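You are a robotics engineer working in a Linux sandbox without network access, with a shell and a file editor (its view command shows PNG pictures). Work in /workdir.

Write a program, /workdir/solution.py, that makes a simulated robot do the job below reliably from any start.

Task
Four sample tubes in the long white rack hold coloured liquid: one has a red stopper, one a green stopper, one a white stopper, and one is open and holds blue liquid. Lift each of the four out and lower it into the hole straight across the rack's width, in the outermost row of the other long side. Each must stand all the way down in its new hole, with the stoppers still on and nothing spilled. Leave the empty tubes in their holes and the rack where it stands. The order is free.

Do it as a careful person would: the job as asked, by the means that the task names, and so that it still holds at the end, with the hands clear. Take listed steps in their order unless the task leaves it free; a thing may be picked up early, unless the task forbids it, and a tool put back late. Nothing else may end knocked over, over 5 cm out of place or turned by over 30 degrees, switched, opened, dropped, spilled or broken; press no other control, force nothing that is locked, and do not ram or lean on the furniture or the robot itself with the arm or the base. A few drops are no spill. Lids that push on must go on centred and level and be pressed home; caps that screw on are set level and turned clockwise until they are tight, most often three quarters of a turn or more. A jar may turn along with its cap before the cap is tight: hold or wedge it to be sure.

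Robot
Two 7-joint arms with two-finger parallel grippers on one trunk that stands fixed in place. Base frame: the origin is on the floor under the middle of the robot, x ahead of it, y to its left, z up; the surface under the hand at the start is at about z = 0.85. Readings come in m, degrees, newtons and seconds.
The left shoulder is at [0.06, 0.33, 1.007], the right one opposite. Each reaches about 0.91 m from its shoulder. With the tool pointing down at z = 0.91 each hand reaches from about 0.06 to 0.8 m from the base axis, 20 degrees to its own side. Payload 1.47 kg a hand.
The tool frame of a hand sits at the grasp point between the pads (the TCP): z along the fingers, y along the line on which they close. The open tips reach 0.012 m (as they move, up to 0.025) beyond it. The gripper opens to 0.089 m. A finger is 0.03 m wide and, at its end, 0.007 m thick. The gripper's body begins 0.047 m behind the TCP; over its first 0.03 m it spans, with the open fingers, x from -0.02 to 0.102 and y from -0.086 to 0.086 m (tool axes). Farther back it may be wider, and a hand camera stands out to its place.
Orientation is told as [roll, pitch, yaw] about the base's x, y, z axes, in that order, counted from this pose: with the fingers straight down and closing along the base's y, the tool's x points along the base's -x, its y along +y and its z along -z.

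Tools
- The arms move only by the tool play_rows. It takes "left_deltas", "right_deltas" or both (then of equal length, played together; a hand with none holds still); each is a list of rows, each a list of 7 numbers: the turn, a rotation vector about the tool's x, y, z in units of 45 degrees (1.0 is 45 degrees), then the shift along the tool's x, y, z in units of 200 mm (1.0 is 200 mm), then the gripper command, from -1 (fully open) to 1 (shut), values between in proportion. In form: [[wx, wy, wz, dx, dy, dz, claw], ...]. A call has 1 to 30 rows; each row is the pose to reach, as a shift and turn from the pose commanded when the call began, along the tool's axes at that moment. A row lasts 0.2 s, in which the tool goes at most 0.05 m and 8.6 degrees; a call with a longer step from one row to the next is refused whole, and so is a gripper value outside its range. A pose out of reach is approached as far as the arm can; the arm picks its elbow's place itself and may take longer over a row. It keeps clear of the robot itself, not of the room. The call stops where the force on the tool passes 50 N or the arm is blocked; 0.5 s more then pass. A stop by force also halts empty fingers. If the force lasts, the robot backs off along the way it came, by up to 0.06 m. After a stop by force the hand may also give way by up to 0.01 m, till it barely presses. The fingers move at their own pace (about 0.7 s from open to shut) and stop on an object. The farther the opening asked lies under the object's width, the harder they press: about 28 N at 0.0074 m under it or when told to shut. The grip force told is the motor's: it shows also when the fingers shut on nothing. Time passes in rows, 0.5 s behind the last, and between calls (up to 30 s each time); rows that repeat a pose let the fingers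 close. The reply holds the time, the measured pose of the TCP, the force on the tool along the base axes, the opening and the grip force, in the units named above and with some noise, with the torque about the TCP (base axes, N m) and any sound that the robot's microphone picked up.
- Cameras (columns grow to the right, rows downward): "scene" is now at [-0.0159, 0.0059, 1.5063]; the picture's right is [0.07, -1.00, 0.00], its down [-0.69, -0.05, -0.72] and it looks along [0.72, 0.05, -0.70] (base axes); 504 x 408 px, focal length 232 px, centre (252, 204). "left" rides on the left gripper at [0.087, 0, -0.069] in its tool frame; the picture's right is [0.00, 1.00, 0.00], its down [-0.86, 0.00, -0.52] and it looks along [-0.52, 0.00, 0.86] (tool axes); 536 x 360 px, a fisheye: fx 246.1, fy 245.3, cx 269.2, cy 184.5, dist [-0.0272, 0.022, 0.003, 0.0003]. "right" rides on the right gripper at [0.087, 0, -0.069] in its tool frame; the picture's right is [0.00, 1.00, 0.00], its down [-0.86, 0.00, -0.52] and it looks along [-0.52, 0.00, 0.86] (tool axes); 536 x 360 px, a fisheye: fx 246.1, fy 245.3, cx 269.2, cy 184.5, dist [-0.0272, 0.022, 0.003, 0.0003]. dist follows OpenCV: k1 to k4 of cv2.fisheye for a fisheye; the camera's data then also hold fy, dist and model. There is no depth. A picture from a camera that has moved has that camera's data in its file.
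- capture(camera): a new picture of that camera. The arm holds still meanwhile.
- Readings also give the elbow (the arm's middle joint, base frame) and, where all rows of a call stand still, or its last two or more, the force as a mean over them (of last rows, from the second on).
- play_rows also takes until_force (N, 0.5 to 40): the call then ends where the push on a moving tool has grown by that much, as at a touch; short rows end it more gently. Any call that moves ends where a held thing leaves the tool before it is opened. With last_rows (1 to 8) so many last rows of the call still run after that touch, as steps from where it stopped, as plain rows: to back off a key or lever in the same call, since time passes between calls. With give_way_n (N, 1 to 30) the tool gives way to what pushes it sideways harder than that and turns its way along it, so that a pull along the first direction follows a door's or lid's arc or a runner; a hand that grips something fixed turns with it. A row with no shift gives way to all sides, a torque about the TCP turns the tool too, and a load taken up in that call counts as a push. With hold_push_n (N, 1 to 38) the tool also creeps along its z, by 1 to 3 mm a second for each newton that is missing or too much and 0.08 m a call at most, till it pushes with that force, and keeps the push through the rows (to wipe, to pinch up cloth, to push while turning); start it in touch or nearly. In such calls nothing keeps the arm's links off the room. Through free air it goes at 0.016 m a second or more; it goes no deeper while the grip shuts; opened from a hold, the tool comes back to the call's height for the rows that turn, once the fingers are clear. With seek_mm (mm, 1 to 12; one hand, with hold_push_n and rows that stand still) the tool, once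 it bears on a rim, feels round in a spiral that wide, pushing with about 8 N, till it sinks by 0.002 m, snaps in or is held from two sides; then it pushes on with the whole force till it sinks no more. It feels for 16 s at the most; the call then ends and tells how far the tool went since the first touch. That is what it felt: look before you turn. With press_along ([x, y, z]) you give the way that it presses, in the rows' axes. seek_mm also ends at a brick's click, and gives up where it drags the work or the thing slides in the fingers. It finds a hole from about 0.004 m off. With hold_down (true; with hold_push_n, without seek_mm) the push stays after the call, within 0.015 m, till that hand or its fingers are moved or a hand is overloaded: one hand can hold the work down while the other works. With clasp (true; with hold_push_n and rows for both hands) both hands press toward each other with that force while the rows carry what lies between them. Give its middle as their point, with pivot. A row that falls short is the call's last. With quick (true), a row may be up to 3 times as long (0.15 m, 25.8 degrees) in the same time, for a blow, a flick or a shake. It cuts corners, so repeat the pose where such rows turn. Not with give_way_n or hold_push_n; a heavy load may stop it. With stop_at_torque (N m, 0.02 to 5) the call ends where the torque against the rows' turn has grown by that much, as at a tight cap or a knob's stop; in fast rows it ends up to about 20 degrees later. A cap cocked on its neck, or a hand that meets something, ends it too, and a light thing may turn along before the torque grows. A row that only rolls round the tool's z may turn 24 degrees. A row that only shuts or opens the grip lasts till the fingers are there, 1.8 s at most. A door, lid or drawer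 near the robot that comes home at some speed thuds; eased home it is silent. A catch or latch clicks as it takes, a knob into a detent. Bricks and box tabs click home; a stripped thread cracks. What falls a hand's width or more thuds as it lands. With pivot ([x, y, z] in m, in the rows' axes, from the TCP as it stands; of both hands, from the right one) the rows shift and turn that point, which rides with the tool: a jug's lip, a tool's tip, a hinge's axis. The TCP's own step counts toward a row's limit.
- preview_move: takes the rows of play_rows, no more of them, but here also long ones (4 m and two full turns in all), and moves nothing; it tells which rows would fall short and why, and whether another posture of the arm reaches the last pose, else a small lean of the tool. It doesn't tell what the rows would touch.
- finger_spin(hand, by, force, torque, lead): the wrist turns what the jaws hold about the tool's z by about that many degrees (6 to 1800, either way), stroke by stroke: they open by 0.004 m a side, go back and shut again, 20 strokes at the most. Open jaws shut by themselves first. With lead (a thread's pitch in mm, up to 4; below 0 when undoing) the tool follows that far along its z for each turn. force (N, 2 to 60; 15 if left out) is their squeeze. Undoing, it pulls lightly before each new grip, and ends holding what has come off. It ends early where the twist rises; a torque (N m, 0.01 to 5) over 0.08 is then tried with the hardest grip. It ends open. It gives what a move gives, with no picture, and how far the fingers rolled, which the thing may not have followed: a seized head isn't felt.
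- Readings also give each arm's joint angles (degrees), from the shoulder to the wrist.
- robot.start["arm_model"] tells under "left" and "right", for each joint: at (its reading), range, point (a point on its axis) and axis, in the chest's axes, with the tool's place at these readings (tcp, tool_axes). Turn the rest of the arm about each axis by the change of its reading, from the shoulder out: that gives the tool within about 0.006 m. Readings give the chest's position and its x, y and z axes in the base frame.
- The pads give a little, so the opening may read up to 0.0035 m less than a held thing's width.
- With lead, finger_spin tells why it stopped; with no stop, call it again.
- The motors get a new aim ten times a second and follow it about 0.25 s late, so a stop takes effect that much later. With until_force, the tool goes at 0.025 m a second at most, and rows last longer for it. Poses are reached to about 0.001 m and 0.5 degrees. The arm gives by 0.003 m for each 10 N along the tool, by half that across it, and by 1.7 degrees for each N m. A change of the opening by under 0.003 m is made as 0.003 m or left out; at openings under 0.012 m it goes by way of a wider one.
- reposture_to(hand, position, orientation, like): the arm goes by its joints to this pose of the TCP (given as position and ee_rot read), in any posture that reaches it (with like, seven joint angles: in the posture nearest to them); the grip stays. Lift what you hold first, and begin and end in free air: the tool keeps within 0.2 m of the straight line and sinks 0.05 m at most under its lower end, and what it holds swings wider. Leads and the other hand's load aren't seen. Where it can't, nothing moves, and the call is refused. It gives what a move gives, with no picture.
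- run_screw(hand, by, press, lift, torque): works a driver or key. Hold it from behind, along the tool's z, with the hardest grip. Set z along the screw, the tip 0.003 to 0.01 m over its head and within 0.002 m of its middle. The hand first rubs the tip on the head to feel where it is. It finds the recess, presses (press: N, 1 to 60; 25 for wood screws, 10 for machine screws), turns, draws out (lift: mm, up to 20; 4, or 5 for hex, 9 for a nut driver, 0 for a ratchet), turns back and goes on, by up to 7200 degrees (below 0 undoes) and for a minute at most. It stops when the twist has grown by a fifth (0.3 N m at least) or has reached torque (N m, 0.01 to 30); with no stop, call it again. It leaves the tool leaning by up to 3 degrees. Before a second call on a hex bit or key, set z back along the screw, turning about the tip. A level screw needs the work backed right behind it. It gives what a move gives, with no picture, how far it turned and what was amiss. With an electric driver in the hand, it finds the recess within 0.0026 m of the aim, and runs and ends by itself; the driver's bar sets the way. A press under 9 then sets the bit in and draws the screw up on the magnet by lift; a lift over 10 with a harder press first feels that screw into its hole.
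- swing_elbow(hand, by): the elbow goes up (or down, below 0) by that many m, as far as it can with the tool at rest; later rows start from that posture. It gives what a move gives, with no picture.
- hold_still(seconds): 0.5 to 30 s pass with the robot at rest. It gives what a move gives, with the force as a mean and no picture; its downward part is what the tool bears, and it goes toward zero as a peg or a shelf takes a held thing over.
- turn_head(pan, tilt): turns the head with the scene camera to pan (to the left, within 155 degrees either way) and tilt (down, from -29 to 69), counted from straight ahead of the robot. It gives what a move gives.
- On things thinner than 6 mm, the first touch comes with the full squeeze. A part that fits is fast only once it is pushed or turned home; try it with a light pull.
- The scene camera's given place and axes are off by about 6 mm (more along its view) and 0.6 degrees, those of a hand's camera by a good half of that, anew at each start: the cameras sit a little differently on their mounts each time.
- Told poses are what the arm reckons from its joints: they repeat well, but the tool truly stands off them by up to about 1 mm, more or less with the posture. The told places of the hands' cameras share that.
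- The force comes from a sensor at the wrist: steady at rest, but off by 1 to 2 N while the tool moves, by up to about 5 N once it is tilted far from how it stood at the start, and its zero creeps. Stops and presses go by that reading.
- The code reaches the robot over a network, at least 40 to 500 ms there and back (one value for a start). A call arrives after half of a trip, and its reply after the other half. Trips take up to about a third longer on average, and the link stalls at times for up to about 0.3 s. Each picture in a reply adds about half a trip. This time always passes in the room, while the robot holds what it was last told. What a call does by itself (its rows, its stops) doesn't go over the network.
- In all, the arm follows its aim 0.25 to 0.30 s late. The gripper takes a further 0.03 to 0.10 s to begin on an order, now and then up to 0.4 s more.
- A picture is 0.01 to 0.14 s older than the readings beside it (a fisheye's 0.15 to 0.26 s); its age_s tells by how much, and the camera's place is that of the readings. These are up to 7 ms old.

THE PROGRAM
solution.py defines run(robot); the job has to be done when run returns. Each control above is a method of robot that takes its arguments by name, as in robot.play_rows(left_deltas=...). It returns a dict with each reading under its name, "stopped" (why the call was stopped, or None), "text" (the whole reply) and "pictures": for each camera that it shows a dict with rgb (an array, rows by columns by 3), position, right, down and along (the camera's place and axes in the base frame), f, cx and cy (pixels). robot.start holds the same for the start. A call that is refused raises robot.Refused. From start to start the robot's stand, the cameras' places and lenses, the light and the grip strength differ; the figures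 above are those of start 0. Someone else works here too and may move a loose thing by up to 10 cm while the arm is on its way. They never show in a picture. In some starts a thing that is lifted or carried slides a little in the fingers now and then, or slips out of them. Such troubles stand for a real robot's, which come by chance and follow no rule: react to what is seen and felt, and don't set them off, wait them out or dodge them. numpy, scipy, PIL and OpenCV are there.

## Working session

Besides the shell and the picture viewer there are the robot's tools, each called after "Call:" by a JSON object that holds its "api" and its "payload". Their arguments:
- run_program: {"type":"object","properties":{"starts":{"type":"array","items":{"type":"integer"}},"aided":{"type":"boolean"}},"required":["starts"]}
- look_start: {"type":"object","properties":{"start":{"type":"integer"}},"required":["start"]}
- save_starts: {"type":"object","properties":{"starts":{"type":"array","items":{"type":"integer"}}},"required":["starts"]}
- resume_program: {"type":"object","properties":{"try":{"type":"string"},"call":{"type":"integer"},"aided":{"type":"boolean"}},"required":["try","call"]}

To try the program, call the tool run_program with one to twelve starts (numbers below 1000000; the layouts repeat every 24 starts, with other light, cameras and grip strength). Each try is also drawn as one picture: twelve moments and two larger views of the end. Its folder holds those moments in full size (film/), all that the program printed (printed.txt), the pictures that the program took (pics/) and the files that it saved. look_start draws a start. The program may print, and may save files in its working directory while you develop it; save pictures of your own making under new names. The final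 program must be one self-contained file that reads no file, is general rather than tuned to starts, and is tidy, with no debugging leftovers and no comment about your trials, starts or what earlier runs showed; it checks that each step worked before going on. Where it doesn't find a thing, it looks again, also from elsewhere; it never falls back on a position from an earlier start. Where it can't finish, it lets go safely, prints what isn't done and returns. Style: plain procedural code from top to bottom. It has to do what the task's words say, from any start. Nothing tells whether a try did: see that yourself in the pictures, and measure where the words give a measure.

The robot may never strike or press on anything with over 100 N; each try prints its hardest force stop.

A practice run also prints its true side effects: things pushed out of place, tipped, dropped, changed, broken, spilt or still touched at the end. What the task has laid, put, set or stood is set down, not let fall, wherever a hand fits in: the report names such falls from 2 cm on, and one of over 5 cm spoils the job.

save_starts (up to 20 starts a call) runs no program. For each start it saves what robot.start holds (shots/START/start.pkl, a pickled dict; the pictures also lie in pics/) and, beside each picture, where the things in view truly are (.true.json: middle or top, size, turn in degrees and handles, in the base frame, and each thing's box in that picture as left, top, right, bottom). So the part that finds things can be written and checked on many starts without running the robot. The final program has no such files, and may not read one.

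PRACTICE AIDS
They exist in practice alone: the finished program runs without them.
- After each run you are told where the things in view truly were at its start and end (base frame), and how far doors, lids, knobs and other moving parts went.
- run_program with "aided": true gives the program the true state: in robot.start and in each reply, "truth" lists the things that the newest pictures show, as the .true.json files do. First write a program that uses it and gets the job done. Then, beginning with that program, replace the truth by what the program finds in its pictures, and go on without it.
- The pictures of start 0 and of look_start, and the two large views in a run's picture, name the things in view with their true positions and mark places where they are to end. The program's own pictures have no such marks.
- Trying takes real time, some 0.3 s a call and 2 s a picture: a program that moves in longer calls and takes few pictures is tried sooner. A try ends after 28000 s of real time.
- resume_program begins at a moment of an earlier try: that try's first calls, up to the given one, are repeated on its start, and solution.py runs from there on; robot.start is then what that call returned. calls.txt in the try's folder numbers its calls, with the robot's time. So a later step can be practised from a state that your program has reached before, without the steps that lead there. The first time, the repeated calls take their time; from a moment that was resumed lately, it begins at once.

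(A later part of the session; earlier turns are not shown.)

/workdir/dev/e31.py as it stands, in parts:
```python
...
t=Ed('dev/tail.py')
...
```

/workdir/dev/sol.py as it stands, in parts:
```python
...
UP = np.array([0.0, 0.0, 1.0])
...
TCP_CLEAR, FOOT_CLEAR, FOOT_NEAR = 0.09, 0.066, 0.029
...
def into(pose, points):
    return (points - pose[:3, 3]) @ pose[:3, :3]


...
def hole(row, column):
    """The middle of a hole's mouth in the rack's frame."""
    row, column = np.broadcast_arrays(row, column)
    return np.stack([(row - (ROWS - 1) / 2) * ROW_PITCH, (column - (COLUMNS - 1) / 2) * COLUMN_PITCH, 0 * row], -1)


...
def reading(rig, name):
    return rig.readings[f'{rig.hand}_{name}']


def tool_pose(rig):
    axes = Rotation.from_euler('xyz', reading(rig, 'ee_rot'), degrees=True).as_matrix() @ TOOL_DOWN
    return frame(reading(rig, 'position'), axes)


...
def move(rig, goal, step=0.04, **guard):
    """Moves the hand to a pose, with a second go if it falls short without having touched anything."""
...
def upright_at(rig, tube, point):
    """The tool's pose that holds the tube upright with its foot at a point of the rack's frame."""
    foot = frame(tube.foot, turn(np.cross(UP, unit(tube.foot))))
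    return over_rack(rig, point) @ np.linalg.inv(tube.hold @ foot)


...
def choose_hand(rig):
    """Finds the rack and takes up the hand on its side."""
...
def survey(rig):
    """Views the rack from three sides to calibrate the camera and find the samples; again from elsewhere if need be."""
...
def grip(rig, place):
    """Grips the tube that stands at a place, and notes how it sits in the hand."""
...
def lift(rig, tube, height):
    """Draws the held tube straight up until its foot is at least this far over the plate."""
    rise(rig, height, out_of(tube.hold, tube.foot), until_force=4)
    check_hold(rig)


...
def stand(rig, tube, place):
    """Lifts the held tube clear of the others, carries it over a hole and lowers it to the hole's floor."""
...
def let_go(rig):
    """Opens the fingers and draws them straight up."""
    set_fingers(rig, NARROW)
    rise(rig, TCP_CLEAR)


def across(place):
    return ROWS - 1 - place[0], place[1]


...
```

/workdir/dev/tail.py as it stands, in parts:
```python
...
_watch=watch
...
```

Call:
{"api": "run_program", "payload": {"starts": [117,3,4,5,6,7], "aided": true}}

```text
start 117: the program ran to its end; ended at 280 s after 134 calls; force stops 0; side effects: none; picture: runs/031_start117/film.png
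truly, at the start (base frame, m): sample tube middle [0.496, -0.107, 0.937], turned -90.0 degrees; white rack front row hole 15 top [0.432, -0.107, 0.887], turned -90.0 degrees; sample tube middle [0.496, -0.061, 0.937], turned -90.0 degrees; white rack front row hole 12 top [0.432, -0.061, 0.887], turned -90.0 degrees; sample tube middle [0.496, -0.015, 0.937], turned -90.0 degrees; white rack front row hole 9 top [0.431, -0.016, 0.887], turned -90.0 degrees; sample tube middle [0.496, 0.031, 0.937], turned -90.0 degrees; white rack front row hole 6 top [0.431, 0.03, 0.887], turned -90.0 degrees; glass test tube middle [0.432, 0.106, 0.937], turned -90.0 degrees; glass test tube middle [0.432, 0.091, 0.937], turned -90.0 degrees; glass test tube middle [0.432, 0.076, 0.937], turned -90.0 degrees; tube stopper middle [0.496, 0.031, 0.989], turned -90.0 degrees; glass test tube middle [0.453, 0.106, 0.937], turned -90.0 degrees; glass test tube middle [0.475, 0.106, 0.937], turned -90.0 degrees; tube stopper middle [0.496, -0.06, 0.989], turned -90.0 degrees; glass test tube middle [0.497, 0.106, 0.937], turned -90.0 degrees
truly, at the end (base frame, m): sample tube middle [0.431, -0.107, 0.937], turned -73.0 degrees; white rack front row hole 15 top [0.432, -0.107, 0.887], turned -90.0 degrees; sample tube middle [0.431, -0.061, 0.937], turned -90.0 degrees; white rack front row hole 12 top [0.432, -0.061, 0.887], turned -90.0 degrees; sample tube middle [0.431, -0.016, 0.937], turned -107.0 degrees; white rack front row hole 9 top [0.431, -0.016, 0.887], turned -90.0 degrees; sample tube middle [0.431, 0.03, 0.937], turned -107.0 degrees; white rack front row hole 6 top [0.431, 0.03, 0.887], turned -90.0 degrees; blank tube middle [0.472, 0.426, 0.905], turned -90.0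 degrees; glass test tube middle [0.473, 0.451, 0.905], turned -90.0 degrees; glass test tube middle [0.499, 0.424, 0.905], turned -90.0 degrees; glass test tube middle [0.473, 0.477, 0.905], turned -90.0 degrees; glass test tube middle [0.499, 0.451, 0.905], turned -90.0 degrees; glass test tube middle [0.497, 0.477, 0.905], turned -90.0 degrees; glass test tube middle [0.499, 0.503, 0.905], turned -90.0 degrees; controller power switch middle [0.487, -0.544, 0.913], turned to -9.0 degrees (shut -9.0, open 9.0)
truly, parts that move: controller power switch turns from -9 (shut) to 9 (open) degrees: -9 at the start, -9 to -9 on the way, -9 at the end
36.7 watch True slide 1.0 [ 0.    0.   86.26]
39.0 watch True slide 1.0 [ 5.04 -0.34 86.26]
40.9 watch True slide 1.0 [ 4.89 -0.28 86.26]
47.3 watch True slide 1.0 [ 4.89 -0.28 86.26]
51.6 watch True slide 1.0 [ 4.87 -0.29 86.26]
65.6 watch True slide 1.0 [ 4.87 -0.29 86.26]
71.1 watch True slide 1.0 [ 5.1  -0.27 86.26]
77.4 watch True slide 1.0 [ 5.1  -0.27 86.26]
81.6 watch True slide 1.0 [ 5.09 -0.29 86.26]
102.3 watch True slide 1.0 [ 5.09 -0.29 86.26]
All four tubes stand in their new holes.

start 3: the program ran to its end; ended at 362 s after 150 calls; force stops 0; side effects: none; picture: runs/031_start3/film.png
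truly, at the start (base frame, m): sample tube middle [0.496, -0.057, 0.937], turned -90.0 degrees; white rack front row hole 15 top [0.432, -0.057, 0.887], turned -90.0 degrees; sample tube middle [0.496, -0.011, 0.937], turned -90.0 degrees; white rack front row hole 12 top [0.432, -0.011, 0.887], turned -90.0 degrees; sample tube middle [0.496, 0.035, 0.937], turned -90.0 degrees; white rack front row hole 9 top [0.431, 0.034, 0.887], turned -90.0 degrees; sample tube middle [0.496, 0.081, 0.937], turned -90.0 degrees; white rack front row hole 6 top [0.431, 0.08, 0.887], turned -90.0 degrees; tube stopper middle [0.496, 0.081, 0.989], turned -90.0 degrees; glass test tube middle [0.432, 0.156, 0.937], turned -90.0 degrees; glass test tube middle [0.432, 0.141, 0.937], turned -90.0 degrees; glass test tube middle [0.432, 0.126, 0.937], turned -90.0 degrees; tube stopper middle [0.496, -0.01, 0.989], turned -90.0 degrees; glass test tube middle [0.453, 0.156, 0.937], turned -90.0 degrees; tube stopper middle [0.496, 0.036, 0.989], turned -90.0 degrees; glass test tube middle [0.475, 0.156, 0.937], turned -90.0 degrees
truly, at the end (base frame, m): sample tube middle [0.431, -0.058, 0.937], turned -89.0 degrees; white rack front row hole 15 top [0.431, -0.057, 0.887], turned -90.0 degrees; sample tube middle [0.431, -0.012, 0.937], turned -90.0 degrees; white rack front row hole 12 top [0.431, -0.011, 0.887], turned -90.0 degrees; sample tube middle [0.431, 0.034, 0.937], turned -90.0 degrees; white rack front row hole 9 top [0.431, 0.034, 0.887], turned -90.0 degrees; sample tube middle [0.432, 0.08, 0.937], turned -90.0 degrees; white rack front row hole 6 top [0.431, 0.08, 0.887], turned -90.0 degrees; glass test tube middle [0.432, 0.156, 0.937], turned -90.0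 degrees; blank tube middle [0.472, 0.476, 0.905], turned -90.0 degrees; controller power switch middle [0.487, -0.494, 0.913], turned to -9.0 degrees (shut -9.0, open 9.0); glass test tube middle [0.453, 0.156, 0.937], turned -90.0 degrees; glass test tube middle [0.432, 0.141, 0.937], turned -90.0 degrees; glass test tube middle [0.473, 0.501, 0.905], turned -90.0 degrees; tube stopper middle [0.432, 0.081, 0.989], turned -90.0 degrees; glass test tube middle [0.499, 0.474, 0.905], turned -90.0 degrees
truly, parts that move: controller power switch turns from -9 (shut) to 9 (open) degrees: -9 at the start, -9 to -9 on the way, -9 at the end
All four tubes stand in their new holes.

start 4: the program ran to its end; ended at 272 s after 137 calls; force stops 0; side effects: none; picture: runs/031_start4/film.png
truly, at the start (base frame, m): sample tube middle [0.496, -0.157, 0.937], turned -90.0 degrees; white rack front row hole 15 top [0.432, -0.157, 0.887], turned -90.0 degrees; sample tube middle [0.496, -0.111, 0.937], turned -90.0 degrees; white rack front row hole 12 top [0.432, -0.111, 0.887], turned -90.0 degrees; sample tube middle [0.496, -0.065, 0.937], turned -90.0 degrees; white rack front row hole 9 top [0.431, -0.066, 0.887], turned -90.0 degrees; sample tube middle [0.496, -0.019, 0.937], turned -90.0 degrees; white rack front row hole 6 top [0.431, -0.02, 0.887], turned -90.0 degrees; tube stopper middle [0.496, -0.11, 0.989], turned -90.0 degrees; tube stopper middle [0.496, -0.019, 0.989], turned -90.0 degrees; glass test tube middle [0.432, 0.056, 0.937], turned -90.0 degrees; glass test tube middle [0.432, 0.041, 0.937], turned -90.0 degrees; glass test tube middle [0.453, 0.056, 0.937], turned -90.0 degrees; glass test tube middle [0.432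, 0.026, 0.937], turned -90.0 degrees; tube stopper middle [0.496, -0.064, 0.989], turned -90.0 degrees; glass test tube middle [0.475, 0.056, 0.937], turned -90.0 degrees
truly, at the end (base frame, m): sample tube middle [0.431, -0.157, 0.937], turned -90.0 degrees; white rack front row hole 15 top [0.432, -0.157, 0.887], turned -90.0 degrees; sample tube middle [0.431, -0.111, 0.937], turned -90.0 degrees; white rack front row hole 12 top [0.432, -0.111, 0.887], turned -90.0 degrees; sample tube middle [0.431, -0.065, 0.937], turned -90.0 degrees; white rack front row hole 9 top [0.431, -0.066, 0.887], turned -90.0 degrees; sample tube middle [0.431, -0.02, 0.937], turned -90.0 degrees; white rack front row hole 6 top [0.431, -0.02, 0.887], turned -90.0 degrees; blank tube middle [0.472, 0.376, 0.905], turned -90.0 degrees; glass test tube middle [0.473, 0.401, 0.905], turned -90.0 degrees; tube stopper middle [0.43, -0.111, 0.989], turned -90.0 degrees; glass test tube middle [0.473, 0.427, 0.905], turned -90.0 degrees; glass test tube middle [0.499, 0.374, 0.905], turned -90.0 degrees; glass test tube middle [0.499, 0.401, 0.905], turned -90.0 degrees; glass test tube middle [0.497, 0.427, 0.905], turned -90.0 degrees; glass test tube middle [0.499, 0.453, 0.905], turned -90.0 degrees
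All four tubes stand in their new holes.

start 5: the program ran to its end; ended at 253 s after 107 calls; force stops 0; side effects: none; picture: runs/031_start5/film.png
truly, at the start (base frame, m): sample tube middle [0.496, -0.107, 0.937], turned -90.0 degrees; white rack front row hole 15 top [0.432, -0.107, 0.887], turned -90.0 degrees; sample tube middle [0.496, -0.061, 0.937], turned -90.0 degrees; white rack front row hole 12 top [0.432, -0.061, 0.887], turned -90.0 degrees; sample tube middle [0.496, -0.015, 0.937], turned -90.0 degrees; white rack front row hole 9 top [0.431, -0.016, 0.887], turned -90.0 degrees; sample tube middle [0.496, 0.031, 0.937], turned -90.0 degrees; white rack front row hole 6 top [0.431, 0.03, 0.887], turned -90.0 degrees; glass test tube middle [0.432, 0.106, 0.937], turned -90.0 degrees; glass test tube middle [0.432, 0.091, 0.937], turned -90.0 degrees; glass test tube middle [0.453, 0.106, 0.937], turned -90.0 degrees; glass test tube middle [0.432, 0.076, 0.937], turned -90.0 degrees; glass test tube middle [0.475, 0.106, 0.937], turned -90.0 degrees; tube stopper middle [0.496, 0.031, 0.989], turned -90.0 degrees; glass test tube middle [0.497, 0.106, 0.937], turned -90.0 degrees; glass test tube middle [0.497, 0.091, 0.937], turned -90.0 degrees
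truly, at the end (base frame, m): sample tube middle [0.431, -0.107, 0.937], turned -90.0 degrees; white rack front row hole 15 top [0.432, -0.107, 0.887], turned -90.0 degrees; sample tube middle [0.432, -0.062, 0.937], turned -90.0 degrees; white rack front row hole 12 top [0.432, -0.061, 0.887], turned -90.0 degrees; sample tube middle [0.431, -0.016, 0.937], turned -90.0 degrees; white rack front row hole 9 top [0.431, -0.016, 0.887], turned -90.0 degrees; sample tube middle [0.431, 0.029, 0.937], turned -90.0 degrees; white rack front row hole 6 top [0.431, 0.03, 0.887], turned -90.0 degrees; blank tube middle [0.472, 0.426, 0.905], turned -90.0 degrees; glass test tube middle [0.473, 0.451, 0.905], turned -90.0 degrees; glass test tube middle [0.499, 0.424, 0.905], turned -90.0 degrees; glass test tube middle [0.473, 0.477, 0.905], turned -90.0 degrees; glass test tube middle [0.499, 0.451, 0.905], turned -90.0 degrees; glass test tube middle [0.497, 0.477, 0.905], turned -90.0 degrees; glass test tube middle [0.499, 0.503, 0.905], turned -90.0 degrees; controller power switch middle [0.487, -0.544, 0.913], turned to -9.0 degrees (shut -9.0, open 9.0)
truly, parts that move: controller power switch turns from -9 (shut) to 9 (open) degrees: -9 at the start, -9 to -9 on the way, -9 at the end
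All four tubes stand in their new holes.

start 6: the program ran to its end; ended at 247 s after 107 calls; force stops 0; side effects: none; picture: runs/031_start6/film.png
truly, at the start (base frame, m): sample tube middle [0.496, -0.057, 0.937], turned -90.0 degrees; white rack front row hole 15 top [0.432, -0.057, 0.887], turned -90.0 degrees; sample tube middle [0.496, -0.011, 0.937], turned -90.0 degrees; white rack front row hole 12 top [0.432, -0.011, 0.887], turned -90.0 degrees; sample tube middle [0.496, 0.035, 0.937], turned -90.0 degrees; white rack front row hole 9 top [0.431, 0.034, 0.887], turned -90.0 degrees; sample tube middle [0.496, 0.081, 0.937], turned -90.0 degrees; white rack front row hole 6 top [0.431, 0.08, 0.887], turned -90.0 degrees; tube stopper middle [0.496, -0.01, 0.989], turned -90.0 degrees; tube stopper middle [0.496, 0.081, 0.989], turned -90.0 degrees; glass test tube middle [0.432, 0.156, 0.937], turned -90.0 degrees; glass test tube middle [0.432, 0.141, 0.937], turned -90.0 degrees; glass test tube middle [0.432, 0.126, 0.937], turned -90.0 degrees; glass test tube middle [0.453, 0.156, 0.937], turned -90.0 degrees; glass test tube middle [0.475, 0.156, 0.937], turned -90.0 degrees; tube stopper middle [0.496, 0.036, 0.989], turned -90.0 degrees
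truly, at the end (base frame, m): sample tube middle [0.431, -0.057, 0.937], turned -89.0 degrees; white rack front row hole 15 top [0.432, -0.057, 0.887], turned -90.0 degrees; sample tube middle [0.431, -0.011, 0.937], turned -90.0 degrees; white rack front row hole 12 top [0.432, -0.011, 0.887], turned -90.0 degrees; sample tube middle [0.432, 0.034, 0.937], turned -90.0 degrees; white rack front row hole 9 top [0.431, 0.034, 0.887], turned -90.0 degrees; sample tube middle [0.431, 0.079, 0.937], turned -90.0 degrees; white rack front row hole 6 top [0.431, 0.08, 0.887], turned -90.0 degrees; blank tube middle [0.472, 0.476, 0.905], turned -90.0 degrees; controller power switch middle [0.487, -0.494, 0.913], turned to -9.0 degrees (shut -9.0, open 9.0); glass test tube middle [0.432, 0.156, 0.937], turned -90.0 degrees; glass test tube middle [0.453, 0.156, 0.937], turned -90.0 degrees; glass test tube middle [0.473, 0.501, 0.905], turned -90.0 degrees; glass test tube middle [0.432, 0.141, 0.937], turned -90.0 degrees; glass test tube middle [0.499, 0.474, 0.905], turned -90.0 degrees; tube stopper middle [0.43, 0.08, 0.989], turned -90.0 degrees
truly, parts that move: controller power switch turns from -9 (shut) to 9 (open) degrees: -9 at the start, -9 to -9 on the way, -9 at the end
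All four tubes stand in their new holes.

start 7: the program ran to its end; ended at 236 s after 113 calls; force stops 0; side effects: none; picture: runs/031_start7/film.png
truly, at the start (base frame, m): sample tube middle [0.496, -0.157, 0.937], turned -90.0 degrees; white rack front row hole 15 top [0.432, -0.157, 0.887], turned -90.0 degrees; sample tube middle [0.496, -0.111, 0.937], turned -90.0 degrees; white rack front row hole 12 top [0.432, -0.111, 0.887], turned -90.0 degrees; sample tube middle [0.496, -0.065, 0.937], turned -90.0 degrees; white rack front row hole 9 top [0.431, -0.066, 0.887], turned -90.0 degrees; sample tube middle [0.496, -0.019, 0.937], turned -90.0 degrees; white rack front row hole 6 top [0.431, -0.02, 0.887], turned -90.0 degrees; tube stopper middle [0.496, -0.11, 0.989], turned -90.0 degrees; tube stopper middle [0.496, -0.019, 0.989], turned -90.0 degrees; tube stopper middle [0.496, -0.064, 0.989], turned -90.0 degrees; glass test tube middle [0.432, 0.041, 0.937], turned -90.0 degrees; glass test tube middle [0.432, 0.026, 0.937], turned -90.0 degrees; glass test tube middle [0.432, 0.056, 0.937], turned -90.0 degrees; glass test tube middle [0.453, 0.056, 0.937], turned -90.0 degrees; glass test tube middle [0.475, 0.056, 0.937], turned -90.0 degrees
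truly, at the end (base frame, m): sample tube middle [0.431, -0.157, 0.937], turned -90.0 degrees; white rack front row hole 15 top [0.432, -0.157, 0.887], turned -90.0 degrees; sample tube middle [0.432, -0.111, 0.937], turned -90.0 degrees; white rack front row hole 12 top [0.431, -0.111, 0.887], turned -90.0 degrees; sample tube middle [0.431, -0.066, 0.937], turned -90.0 degrees; white rack front row hole 9 top [0.431, -0.066, 0.887], turned -90.0 degrees; sample tube middle [0.431, -0.02, 0.937], turned -90.0 degrees; white rack front row hole 6 top [0.431, -0.02, 0.887], turned -90.0 degrees; blank tube middle [0.472, 0.376, 0.905], turned -90.0 degrees; glass test tube middle [0.473, 0.401, 0.905], turned -90.0 degrees; glass test tube middle [0.473, 0.427, 0.905], turned -90.0 degrees; tube stopper middle [0.432, -0.11, 0.989], turned -90.0 degrees; glass test tube middle [0.499, 0.374, 0.905], turned -90.0 degrees; glass test tube middle [0.499, 0.401, 0.905], turned -90.0 degrees; glass test tube middle [0.497, 0.427, 0.905], turned -90.0 degrees; glass test tube middle [0.499, 0.453, 0.905], turned -90.0 degrees
All four tubes stand in their new holes.
```

```bash
cd /workdir; python3 dev/stat.py runs/031_*; cat > dev/u23.py <<'E'
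import sys,re,numpy as np
np.set_printoptions(precision=2,suppress=True,linewidth=200)
num=lambda s:np.array([float(x) for x in s.split()])
D=[]
for run in sys.argv[1:]:
    tubes=[]
    for l in open(run+'/log.txt'):
        if 'prior' in l: tubes.append([num(re.search(r'\[(.*?)\]',l)[1]),[]])
        m=re.search(r'watch (\w+) foot \[(.*?)\] slide (\S+) off \[(.*?)\]',l)
        if m: tubes[-1][1].append((num(m[2]),num(m[4])))
    for k,(p,w) in enumerate(tubes):
        f=[a for a,b in w if 20<b[2]<35][0]
        D.append([k,*p[:2],*f[:2]])
        print(run[-4:],k,p[:2],f[:2],' '.join('(%.1f %.1f %.0f)'%tuple(b) for a,b in w if b[2]<5))
D=np.array(D)
for s in (D[:,0]<3,D[:,0]==3): 
    d=D[s,3:]-D[s,1:3]; print(np.median(d,0),1.48*np.median(abs(d-np.median(d,0)),0),np.median(D[s,3:],0))
E
python3 dev/u23.py runs/031_*; awk '$1=="move"{t=$2} t>20 && t<40' runs/031_start117/log.txt | sed -e 's/ J \[.*//' | cut -c1-200
```

```text
031_start117 grip [17, 18, 19, 20] floor [-64.52 -64.6  -64.56 -63.94] 47.3:z1044(1.5) 65.6:z1011(1.5) 77.4:z1044(1.5) 102.3:z985(1.5) 139.4:z1044(1.5) 164.2:z985(1.5) 214.5:z985(1.5) 266.1:z995(1.5)
031_start3 grip [22, 23, 24] floor [-64.51 -64.54 -64.51 -64.56] 59.7:z1010(1.5) 73.8:z1044(1.5) 85.9:z1047(1.5) 98.4:z1044(1.5) 126.5:z985(1.5) 186.2:z985(1.5) 230.5:z1045(1.5) 243.4:z1045(1.5) 270.9:z985(1.5) 316.2:z1054(1.5) 343.7:z995(1.5)
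031_start4 grip [18, 19] floor [-64.57 -64.58 -64.52 -64.63] 56.7:z985(1.5) 107.6:z985(1.5) 157.2:z985(1.5) 193.8:z1055(1.5) 204.0:z1055(1.5) 214.1:z1055(1.5) 224.2:z1055(1.5) 234.1:z1056(1.5) 258.7:z996(1.5)
031_start5 grip [16, 17, 18, 27, 28, 29] floor [-64.54 -64.58 -64.55 -64.48] 65.2:z985(1.5) 122.4:z984(1.5) 179.5:z985(1.5) 236.3:z995(1.5)
031_start6 grip [22, 23, 24] floor [-64.54 -64.58 -64.54 -64.45] 61.8:z983(1.5) 118.7:z983(1.5) 174.5:z984(1.5) 230.7:z994(1.5)
031_start7 grip [23, 24] floor [-64.52 -64.6  -64.51 -64.45] 58.2:z985(1.5) 109.4:z985(1.5) 160.0:z985(1.5) 197.2:z1054(1.5) 221.8:z994(1.5)
[0.21 0.07] [0.41 0.36]
t117 0 [ 0.09 -0.23] [ 5.04 -0.34] (0.1 0.6 -5) (0.2 -0.2 -38) (0.0 -0.5 -5) (-0.2 0.1 -65)
t117 1 [-0.13 -0.08] [ 0.16 -0.17] (0.5 0.1 -5) (0.7 0.3 -65)
t117 2 [0.36 0.35] [0.66 0.23] (0.6 -0.2 -65)
t117 3 [0.15 0.15] [ 0.06 -0.28] (0.2 0.2 -64)
art3 0 [-0.19  0.62] [0.43 0.49] (0.2 -0.6 -39) (0.6 -0.6 -5) (1.4 -0.9 -2) (-0.5 -0.8 -5) (0.7 -0.3 -65)
art3 1 [-0.17  0.57] [0.38 0.41] (1.0 -0.4 -65)
art3 2 [0.34 0.5 ] [0.93 0.43] (0.0 -0.7 -5) (0.6 -0.7 -5) (1.1 -0.8 -65)
art3 3 [1.06 0.69] [0.97 0.35] (0.1 -0.8 -5) (0.8 -0.5 -65)
art4 0 [ 0.3  -0.14] [ 0.58 -0.15] (0.8 0.0 -65)
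art4 1 [0.75 0.11] [ 1.09 -0.13] (0.5 0.3 -65)
art4 2 [0.58 0.21] [1.04 0.19] (0.5 0.7 -65)
art4 3 [ 0.54 -0.24] [ 0.45 -0.39] (0.5 0.7 -5) (0.9 0.6 -5) (1.2 0.6 -5) (0.1 0.7 -5) (1.2 0.9 -4) (1.2 -0.4 -65)
art5 0 [0.07 0.22] [0.59 0.06] (0.6 0.1 -65)
art5 1 [ 0.2  -0.51] [ 0.33 -0.35] (0.8 0.1 -65)
art5 2 [-0.58  0.36] [-0.36  0.23] (0.3 -0.1 -65)
art5 3 [-0.05 -0.32] [-0.1  -0.19] (0.2 -0.1 -64)
art6 0 [0.32 0.21] [ 0.54 -0.13] (0.3 -0.7 -65)
art6 1 [-0.28  0.24] [-0.06 -0.11] (-0.1 -0.5 -65)
art6 2 [0.02 0.13] [ 0.31 -0.07] (-0.4 -0.6 -65)
art6 3 [-1.18 -0.25] [-1.58 -0.57] (-0.7 -0.4 -64)
art7 0 [0.64 0.45] [0.95 0.37] (0.2 -0.6 -65)
art7 1 [0.33 0.4 ] [0.31 0.26] (0.4 -0.0 -65)
art7 2 [ 0.11 -0.1 ] [ 0.22 -0.26] (0.0 -0.2 -65)
art7 3 [ 0.03 -0.24] [-0.12 -0.28] (-0.5 0.6 -5) (0.5 0.5 -64)
[ 0.3  -0.13] [0.18 0.07] [ 0.48 -0.01]
[-0.09 -0.23] [0.03 0.22] [-0.02 -0.28]
move 21.0 right [ 476.3   29.9 1053.9] err [0.18 0.31 0.43] [ 0.09  0.1  -0.05] F [0.39, 0.46, -0.18] w 0.0255 0.1 {} True 
   look [464.04  -1.09 952.04] [-0.06  0.05  0.31]
move 25.3 right [476.5  29.6 984.5] err [0.19 0.18 0.01] [ 0.09  0.1  -0.07] F [0.16, 0.28, 0.01] w 0.0255 0.1 {'until_force': 4} True 
   look [464.03  -1.04 952.3 ] [-0.01  0.03  0.35]
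move 27.4 right [476.5  29.6 984.5] err [0.19 0.18 0.01] [ 0.09  0.1  -0.07] F [0.01, 0.33, 0.0] w 0.0123 18.4 {} True 
   look [464.02  -1.04 952.21] [-0.    0.02  0.36]
   prior [ 0.09 -0.23 85.26]
move 34.1 right [ 476.7   29.5 1115.3] err [0.39 0.08 0.32] [ 0.09  0.1  -0.07] F [0.01, -0.27, -0.34] w 0.0115 18.2 {'until_force': 4} True 
move 36.7 right [ 411.2   28.7 1115.1] err [-0.21 -0.37  0.12] [ 0.09  0.1  -0.12] F [0.13, -0.07, -0.65] w 0.0115 18.4 {} True 
   look [464.28  -1.13 951.71] [-0.07  0.06  0.25]
   watch True foot [ 0.    0.   86.26] slide 1.00 off [-0.76 -0.32 65.59]
move 39.0 right [ 411.9   28.9 1078.3] err [ 0.17 -0.19 -0.17] [0.18 0.1  0.05] F [0.2, 0.25, -0.18] w 0.0115 18.4 {} True 
   look [464.24  -0.86 952.02] [0.01 0.07 0.32]
   watch True foot [ 5.04 -0.34 86.26] slide 1.00 off [-4.99 -0.43 28.44]
```

```bash
cd /workdir; cat > dev/u24.py <<'E'
import sys,re
for run in sys.argv[1:]:
    o=[];last=None
    for l in open(run+'/log.txt'):
        m=re.match(r'move (\S+) \w+ \[(.*?)\] err \[(.*?)\] \[(.*?)\] F \[(.*?)\] w (\S+) (\S+)',l)
        if m:
            w=float(m[6])*1e3
            if w>20: last=None; continue
            if last is None: o.append('| %.1f'%w)
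            elif abs(w-last)>0.15: o.append('>%.1f@z%.0f'%(w,float(m[2].split()[2])))
            last=w
    print(run[5:],*o)
E
python3 dev/u24.py runs/03[01]_* runs/023_* runs/01[12]_* runs/006*1 2>&1 | cut -c1-220
```

```text
030_start100 | 12.3 | 12.3 | 12.3 | 12.3
030_start117 | 12.3 >11.9@z1004 | 12.3 >11.9@z1115 >11.5@z1073 | 12.3 >11.9@z1074 | 12.3 >11.5@z994
030_start2 | 12.4 | 12.4 | 12.4 | 12.4
031_start117 | 12.3 >11.5@z1115 | 12.3 >11.5@z1115 | 12.3 | 12.3 >11.5@z995
031_start3 | 12.4 | 12.4 | 12.4 | 12.4
031_start4 | 12.4 | 12.4 | 12.4 | 12.4
031_start5 | 12.4 | 12.4 | 12.4 | 12.4
031_start6 | 12.5 | 12.5 | 12.5 | 12.5
031_start7 | 12.5 | 12.5 | 12.5 | 12.5
023_start113 | 13.5 | 13.5 | 13.5 | 12.5
023_start114 | 13.6 | 13.6 | 13.6 | 12.3
023_start115 | 13.7 | 13.7 | 13.7 | 12.2
023_start116 | 14.0 >13.7@z1118 >14.0@z1076 >13.7@z1077 >14.0@z1055 >13.7@z1077 | 13.7 | 13.7 | 12.5
023_start117 | 13.6 | 13.6 | 13.6 | 12.3 >11.9@z1062 | 13.3
023_start118 | 13.6 | 13.6 | 13.6 | 12.4
023_start119 | 13.6 | 13.6 | 13.6 | 12.3
023_start120 | 13.5 | 13.5 | 13.5 | 12.5
011_start101 | 12.6 | 13.7 | 13.7 | 13.7
011_start102 | 12.2 | 13.9 | 13.6 | 13.6
011_start103 | 12.4 | 13.6 | 13.6 | 13.6
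011_start104 | 12.4 | 13.6 | 13.6 | 13.6
011_start105 | 12.4 | 14.0 | 13.6 | 13.6
011_start106 | 12.4 | 13.6 | 13.6 | 13.6
011_start107 | 12.4 | 13.6 | 13.6 | 14.0
011_start108 | 12.4 | 13.6 | 13.6 | 13.6
012_start109 | 12.5 | 14.0 | 13.7 | 13.7
012_start110 | 12.5 | 14.1 | 13.4 | 13.4
012_start111 | 12.4 | 13.5 | 13.5 | 13.5
012_start112 | 12.5 >12.0@z1126 | 13.6 | 13.6 | 13.6
Traceback (most recent call last):
  File "/workdir/dev/u24.py", line 4, in <module>
    for l in open(run+'/log.txt'):
             ~~~~^^^^^^^^^^^^^^^^
FileNotFoundError: [Errno 2] No such file or directory: 'runs/006_start1/log.txt'
```

```bash
cd /workdir; cat > dev/exp10.py <<'E'

def _run(robot):
    rig = SimpleNamespace(robot=robot, readings=robot.start, rack=None, popped=False)
    choose_hand(rig); P=survey(rig)
    for name in ['red-stoppered','open blue']:
        src=P[name]; tube=grip(rig,src); lift(rig,tube,FOOT_CLEAR); last=None
        for k in range(16):
            for pl,h in [(src,FOOT_CLEAR+0.04),(across(src),FOOT_CLEAR),(across(src),FOOT_NEAR)]:
                move(rig,upright_at(rig,tube,hole(*pl)+UP*h),0.02)
            r=_watch(rig,tube); now=np.r_[tube.foot,reading(rig,'width')]*1e3
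            if last is None or abs(now-last).max()>0.3 or not r: print(name[0],k,r,now,end=' | ')
            last=now; lift(rig,tube,FOOT_CLEAR)
        stand(rig,tube,across(src)); let_go(rig)
E
cat dev/sol.py dev/tail.py dev/exp10.py > solution.py
```

```text
(no output)
```

Call:
{"api": "run_program", "payload": {"starts": [117,1,112], "aided": true}}

```text
start 117: the program crashed; ended at 513 s after 274 calls; force stops 0; side effects: sample is still touched; picture: runs/032_start117/film.png
truly, at the start (base frame, m): sample tube middle [0.496, -0.107, 0.937], turned -90.0 degrees; white rack front row hole 15 top [0.432, -0.107, 0.887], turned -90.0 degrees; sample tube middle [0.496, -0.061, 0.937], turned -90.0 degrees; white rack front row hole 12 top [0.432, -0.061, 0.887], turned -90.0 degrees; sample tube middle [0.496, -0.015, 0.937], turned -90.0 degrees; white rack front row hole 9 top [0.431, -0.016, 0.887], turned -90.0 degrees; sample tube middle [0.496, 0.031, 0.937], turned -90.0 degrees; white rack front row hole 6 top [0.431, 0.03, 0.887], turned -90.0 degrees; glass test tube middle [0.432, 0.106, 0.937], turned -90.0 degrees; glass test tube middle [0.432, 0.091, 0.937], turned -90.0 degrees; glass test tube middle [0.432, 0.076, 0.937], turned -90.0 degrees; tube stopper middle [0.496, 0.031, 0.989], turned -90.0 degrees; glass test tube middle [0.453, 0.106, 0.937], turned -90.0 degrees; glass test tube middle [0.475, 0.106, 0.937], turned -90.0 degrees; tube stopper middle [0.496, -0.06, 0.989], turned -90.0 degrees; glass test tube middle [0.497, 0.106, 0.937], turned -90.0 degrees
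truly, at the end (base frame, m): sample tube middle [0.429, -0.107, 1.031], turned -108.0 degrees; white rack front row hole 15 top [0.431, -0.107, 0.887], turned -90.0 degrees; sample tube middle [0.496, -0.061, 0.937], turned -90.0 degrees; white rack front row hole 12 top [0.431, -0.061, 0.887], turned -90.0 degrees; sample tube middle [0.496, -0.015, 0.937], turned -90.0 degrees; white rack front row hole 9 top [0.431, -0.016, 0.887], turned -90.0 degrees; sample tube middle [0.43, 0.029, 0.937], turned -108.0 degrees; white rack front row hole 6 top [0.431, 0.03, 0.887], turned -90.0 degrees; tube stopper middle [0.496, -0.06, 0.989], turned -90.0 degrees; tube stopper middle [0.497, -0.015, 0.989], turned -90.0 degrees; tube stopper middle [0.43, 0.028, 0.989], turned -108.0 degrees; white test tube rack middle [0.463, 0.009, 0.908], turned -90.0 degrees; glass test tube middle [0.432, 0.076, 0.937], turned -90.0 degrees; glass test tube middle [0.497, 0.076, 0.937], turned -90.0 degrees; glass test tube middle [0.432, 0.091, 0.937], turned -90.0 degrees; glass test tube middle [0.497, 0.091, 0.937], turned -90.0 degrees
r 0 True [ 0.05 -0.41 85.21 11.5 ] | r 1 True [ 3.32 -0.32 86.21 11.5 ] | r 2 True [10.95 -0.42 87.46 11.5 ] | r 11 True [14.85 -0.31 88.71 11.5 ] | r 12 True [20.77 -0.42 89.46 11.5 ] | r 13 True [21.18 -0.38 89.21 11.5 ] | r 14 True [20.86 -0.37 89.46 11.5 ] | 168.1 watch True slide 4.3 [20.93 -0.37 89.46]
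170.3 watch True slide 4.3 [20.88 -0.41 89.46]
176.8 watch True slide 4.3 [20.88 -0.41 89.46]
180.9 watch True slide 4.3 [20.81 -0.38 89.46]
195.3 watch True slide 4.3 [20.81 -0.38 89.46]
200.8 watch True slide 4.3 [20.83 -0.39 89.46]
221.6 watch True slide 4.3 [20.83 -0.39 89.46]
o 0 True [ 0.07 -0.68 91.28 11.5 ] | o 1 True [ 0.45 -0.41 91.03 11.5 ] | o 11 True [-0.66 -0.4  90.28 11.5 ] | 376.3 watch True slide -1.3 [-0.67 -0.22 90.28]
378.7 watch True slide -1.3 [-0.36 -0.35 90.28]
384.7 watch True slide -1.0 [-0.36 -0.35 90.53]
388.8 watch True slide -1.3 [-0.33 -0.4  90.28]
403.0 watch True slide -1.0 [-0.33 -0.4  90.53]
408.5 watch True slide -1.3 [-0.23 -0.39 90.28]
414.6 watch True slide -1.3 [-0.23 -0.39 90.28]
418.7 watch True slide -1.3 [ 0.25 -0.39 90.28]
433.5 watch True slide -1.0 [ 0.25 -0.39 90.53]
439.1 watch True slide -1.3 [ 0.32 -0.42 90.28]
445.4 watch True slide -1.3 [ 0.32 -0.42 90.28]
449.6 watch True slide -1.3 [ 0.46 -0.5  90.28]
456.0 watch True slide -1.3 [ 0.46 -0.5  90.28]
460.1 watch True slide -1.3 [ 0.44 -0.46 90.28]
465.3 watch True slide -1.3 [ 0.44 -0.46 90.28]
469.3 watch True slide -1.3 [ 0.48 -0.47 90.28]
487.7 watch True slide -1.0 [ 0.48 -0.47 90.53]
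493.8 watch True slide -1.3 [ 0.22 -0.06 90.28]
499.8 watch True slide -1.3 [ 0.22 -0.06 90.28]
503.9 watch True slide -1.3 [ 0.38 -0.14 90.28]
509.8 watch True slide -1.0 [ 0.38 -0.14 90.53]
Traceback (most recent call last):
  File "solution.py", line 639, in run
    try: _run(robot)
         ~~~~^^^^^^^
  File "solution.py", line 653, in _run
    stand(rig,tube,across(src)); let_go(rig)
    ~~~~~^^^^^^^^^^^^^^^^^^^^^^
  File "solution.py", line 558, in stand
    raise Trouble('the tube does not go down the hole')
<run_path>.Trouble: the tube does not go down the hole

start 1: the program crashed; ended at 341 s after 161 calls; force stops 0; side effects: sample is still touched; sample/cap is still touched; picture: runs/032_start1/film.png
truly, at the start (base frame, m): sample tube middle [0.496, -0.157, 0.937], turned -90.0 degrees; white rack front row hole 15 top [0.432, -0.157, 0.887], turned -90.0 degrees; sample tube middle [0.496, -0.111, 0.937], turned -90.0 degrees; white rack front row hole 12 top [0.432, -0.111, 0.887], turned -90.0 degrees; sample tube middle [0.496, -0.065, 0.937], turned -90.0 degrees; white rack front row hole 9 top [0.431, -0.066, 0.887], turned -90.0 degrees; sample tube middle [0.496, -0.019, 0.937], turned -90.0 degrees; white rack front row hole 6 top [0.431, -0.02, 0.887], turned -90.0 degrees; tube stopper middle [0.496, -0.11, 0.989], turned -90.0 degrees; tube stopper middle [0.496, -0.064, 0.989], turned -90.0 degrees; tube stopper middle [0.496, -0.019, 0.989], turned -90.0 degrees; glass test tube middle [0.432, 0.056, 0.937], turned -90.0 degrees; glass test tube middle [0.432, 0.041, 0.937], turned -90.0 degrees; glass test tube middle [0.453, 0.056, 0.937], turned -90.0 degrees; glass test tube middle [0.432, 0.026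, 0.937], turned -90.0 degrees; glass test tube middle [0.475, 0.056, 0.937], turned -90.0 degrees
truly, at the end (base frame, m): sample tube middle [0.496, -0.157, 0.937], turned -90.0 degrees; white rack front row hole 15 top [0.432, -0.157, 0.887], turned -90.0 degrees; sample tube middle [0.496, -0.11, 0.937], turned -90.0 degrees; white rack front row hole 12 top [0.431, -0.111, 0.887], turned -90.0 degrees; sample tube middle [0.496, -0.065, 0.937], turned -90.0 degrees; white rack front row hole 9 top [0.431, -0.066, 0.887], turned -90.0 degrees; sample tube middle [0.428, -0.02, 1.031], turned -107.0 degrees; white rack front row hole 6 top [0.431, -0.02, 0.887], turned -90.0 degrees; tube stopper middle [0.427, -0.02, 1.083], turned -107.0 degrees; tube stopper middle [0.496, -0.064, 0.989], turned -90.0 degrees; tube stopper middle [0.496, -0.11, 0.989], turned -90.0 degrees; glass test tube middle [0.431, 0.025, 0.937], turned -90.0 degrees; glass test tube middle [0.431, 0.041, 0.937], turned -90.0 degrees; glass test tube middle [0.431, 0.056, 0.937], turned -90.0 degrees; glass test tube middle [0.453, 0.056, 0.937], turned -90.0 degrees; glass test tube middle [0.496, 0.026, 0.937], turned -90.0 degrees
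r 0 True [ 1.   -0.39 85.52 12.4 ] | r 1 True [ 0.67 -0.42 85.52 12.  ] | r 4 True [ 1.62 -0.46 85.52 11.6 ] | r 5 True [ 1.3  -0.48 85.52 11.6 ] | r 6 True [ 3.49 -0.37 85.27 11.6 ] | r 7 True [ 3.11 -0.36 85.27 11.6 ] | r 14 True [ 8.35 -0.25 84.52 11.6 ] | r 15 True [ 8.02 -0.31 84.52 11.6 ] | 198.6 watch True slide -1.0 [ 8.02 -0.31 84.52]
201.5 watch True slide -1.0 [ 7.99 -0.29 84.52]
208.6 watch True slide -1.0 [ 7.99 -0.29 84.52]
213.6 watch True slide -1.0 [ 8.02 -0.31 84.52]
229.3 watch True slide -1.0 [ 8.02 -0.31 84.52]
235.7 watch True slide -1.0 [ 8.02 -0.27 84.52]
242.2 watch True slide -1.0 [ 8.02 -0.27 84.52]
247.3 watch True slide -1.0 [ 8.11 -0.29 84.52]
262.9 watch True slide -1.0 [ 8.11 -0.29 84.52]
269.2 watch True slide -1.0 [ 8.1  -0.28 84.52]
276.5 watch True slide -1.0 [ 8.1  -0.28 84.52]
281.6 watch True slide -1.0 [ 8.06 -0.27 84.52]
288.7 watch True slide -1.0 [ 8.06 -0.27 84.52]
293.8 watch True slide -1.0 [ 7.95 -0.3  84.52]
300.5 watch True slide -1.0 [ 7.95 -0.3  84.52]
305.6 watch True slide -1.0 [ 7.94 -0.27 84.52]
312.5 watch True slide -1.0 [ 7.94 -0.27 84.52]
317.5 watch True slide -1.0 [ 7.95 -0.27 84.52]
324.8 watch True slide -1.0 [ 7.95 -0.27 84.52]
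329.9 watch True slide -1.0 [ 7.94 -0.27 84.52]
336.8 watch True slide -1.0 [ 7.94 -0.27 84.52]
Traceback (most recent call last):
  File "solution.py", line 639, in run
    try: _run(robot)
         ~~~~^^^^^^^
  File "solution.py", line 653, in _run
    stand(rig,tube,across(src)); let_go(rig)
    ~~~~~^^^^^^^^^^^^^^^^^^^^^^
  File "solution.py", line 558, in stand
    raise Trouble('the tube does not go down the hole')
<run_path>.Trouble: the tube does not go down the hole

start 112: the program crashed; ended at 284 s after 164 calls; force stops 0; side effects: sample is still touched; sample/cap is still touched; picture: runs/032_start112/film.png
truly, at the start (base frame, m): sample tube middle [0.496, -0.107, 0.937], turned -90.0 degrees; white rack front row hole 15 top [0.432, -0.107, 0.887], turned -90.0 degrees; sample tube middle [0.496, -0.061, 0.937], turned -90.0 degrees; white rack front row hole 12 top [0.432, -0.061, 0.887], turned -90.0 degrees; sample tube middle [0.496, -0.015, 0.937], turned -90.0 degrees; white rack front row hole 9 top [0.431, -0.016, 0.887], turned -90.0 degrees; sample tube middle [0.496, 0.031, 0.937], turned -90.0 degrees; white rack front row hole 6 top [0.431, 0.03, 0.887], turned -90.0 degrees; glass test tube middle [0.432, 0.106, 0.937], turned -90.0 degrees; glass test tube middle [0.432, 0.091, 0.937], turned -90.0 degrees; glass test tube middle [0.453, 0.106, 0.937], turned -90.0 degrees; glass test tube middle [0.432, 0.076, 0.937], turned -90.0 degrees; glass test tube middle [0.475, 0.106, 0.937], turned -90.0 degrees; tube stopper middle [0.496, 0.031, 0.989], turned -90.0 degrees; glass test tube middle [0.497, 0.106, 0.937], turned -90.0 degrees; glass test tube middle [0.497, 0.091, 0.937], turned -90.0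 degrees
truly, at the end (base frame, m): sample tube middle [0.496, -0.107, 0.937], turned -90.0 degrees; white rack front row hole 15 top [0.432, -0.107, 0.887], turned -90.0 degrees; sample tube middle [0.496, -0.061, 0.937], turned -90.0 degrees; white rack front row hole 12 top [0.431, -0.061, 0.887], turned -90.0 degrees; sample tube middle [0.496, -0.015, 0.937], turned -90.0 degrees; white rack front row hole 9 top [0.431, -0.016, 0.887], turned -90.0 degrees; sample tube middle [0.424, 0.03, 1.033], turned -108.0 degrees; white rack front row hole 6 top [0.431, 0.03, 0.887], turned -90.0 degrees; tube stopper middle [0.422, 0.03, 1.085], turned -108.0 degrees; tube stopper middle [0.496, -0.014, 0.989], turned -90.0 degrees; glass test tube middle [0.432, 0.076, 0.937], turned -90.0 degrees; tube stopper middle [0.496, -0.06, 0.989], turned -90.0 degrees; glass test tube middle [0.432, 0.091, 0.937], turned -90.0 degrees; glass test tube middle [0.431, 0.106, 0.937], turned -90.0 degrees; glass test tube middle [0.453, 0.106, 0.937], turned -90.0 degrees; glass test tube middle [0.496, 0.076, 0.937], turned -90.0 degrees
r 0 True [ 0.33  0.17 85.12 12.5 ] | r 1 True [ 0.26  0.02 85.12 12.  ] | r 3 True [ 0.85 -0.21 84.62 11.6 ] | r 6 True [ 1.12 -0.15 84.12 11.6 ] | r 8 True [ 0.7  -0.16 84.37 11.6 ] | r 11 True [ 8.29 -0.12 82.87 11.6 ] | r 14 True [12.75 -0.2  82.37 11.6 ] | r 15 True [13.49 -0.16 82.37 11.6 ] | 171.2 watch True slide -2.7 [13.49 -0.16 82.37]
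173.5 watch True slide -2.7 [13.13 -0.19 82.37]
179.1 watch True slide -3.5 [13.13 -0.19 81.62]
183.1 watch True slide -3.5 [17.37 -0.18 81.62]
185.0 watch True slide -3.5 [17.3  -0.22 81.62]
191.1 watch True slide -3.5 [17.3  -0.22 81.62]
195.3 watch True slide -3.5 [17.39 -0.22 81.62]
206.9 watch True slide -3.5 [17.39 -0.22 81.62]
212.0 watch True slide -3.5 [17.37 -0.24 81.62]
218.5 watch True slide -3.5 [17.37 -0.24 81.62]
222.7 watch True slide -3.5 [17.35 -0.2  81.62]
228.1 watch True slide -4.0 [17.35 -0.2  81.12]
232.1 watch True slide -4.0 [21.02 -0.17 81.12]
234.0 watch True slide -4.0 [20.98 -0.25 81.12]
240.1 watch True slide -4.0 [20.98 -0.25 81.12]
244.3 watch True slide -4.0 [20.9  -0.21 81.12]
250.8 watch True slide -4.0 [20.9  -0.21 81.12]
255.1 watch True slide -4.0 [20.93 -0.25 81.12]
260.8 watch True slide -4.0 [20.93 -0.25 81.12]
264.9 watch True slide -4.0 [20.95 -0.24 81.12]
271.3 watch True slide -4.0 [20.95 -0.24 81.12]
275.6 watch True slide -4.0 [20.91 -0.22 81.12]
281.4 watch True slide -4.0 [20.91 -0.22 81.12]
Traceback (most recent call last):
  File "solution.py", line 639, in run
    try: _run(robot)
         ~~~~^^^^^^^
  File "solution.py", line 653, in _run
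    stand(rig,tube,across(src)); let_go(rig)
    ~~~~~^^^^^^^^^^^^^^^^^^^^^^
  File "solution.py", line 558, in stand
    raise Trouble('the tube does not go down the hole')
<run_path>.Trouble: the tube does not go down the hole
```

```bash
cd /workdir; cat > dev/exp11.py <<'E'

def _run(robot):
    rig = SimpleNamespace(robot=robot, readings=robot.start, rack=None, popped=False)
    cap=robot.capture; TR=[None]
    def capture(**k):
        r=cap(**k); TR[0]=r.get('truth'); return r
    robot.capture=capture
    choose_hand(rig); P=survey(rig)
    name=NAME; src=P[name]; tube=grip(rig,src); lift(rig,tube,FOOT_CLEAR); last=None; rg=np.random.default_rng(0)
    for k in range(30):
        for pl,h in [(src,FOOT_CLEAR+0.04),(across(src),FOOT_CLEAR),(across(src),FOOT_NEAR)]:
            move(rig,upright_at(rig,tube,hole(*pl)+UP*h+rg.uniform(-1,1,3)*0.0005),0.04)
        try: r=watch0(rig,tube)
        except Trouble as t: print(t); return
        H=tool_pose(rig)@tube.hold
        S=[t for t in TR[0] if t['centre'][2]>1.0 and t['name'] in('sample tube','tube stopper')]
        _V[-1].truth=S; _V[-1].tube=dict(vars(tube),foot=tube.foot.copy())
        now=np.r_[tube.foot,reading(rig,'width')]*1e3
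        if last is None or abs(now-last).max()>0.6 or not r: print(k,r,now,*[(into(H,np.array(t['centre']))*1e3).round(1) for t in S],S[0]['yaw'],S[0]['tilt'])
        last=now; lift(rig,tube,FOOT_CLEAR)
        if abs(tube.foot[0])>0.02: break
watch0=_watch
NAME='red-stoppered'
E
cat dev/sol.py dev/tail.py dev/exp11.py > solution.py
```

```text
(no output)
```

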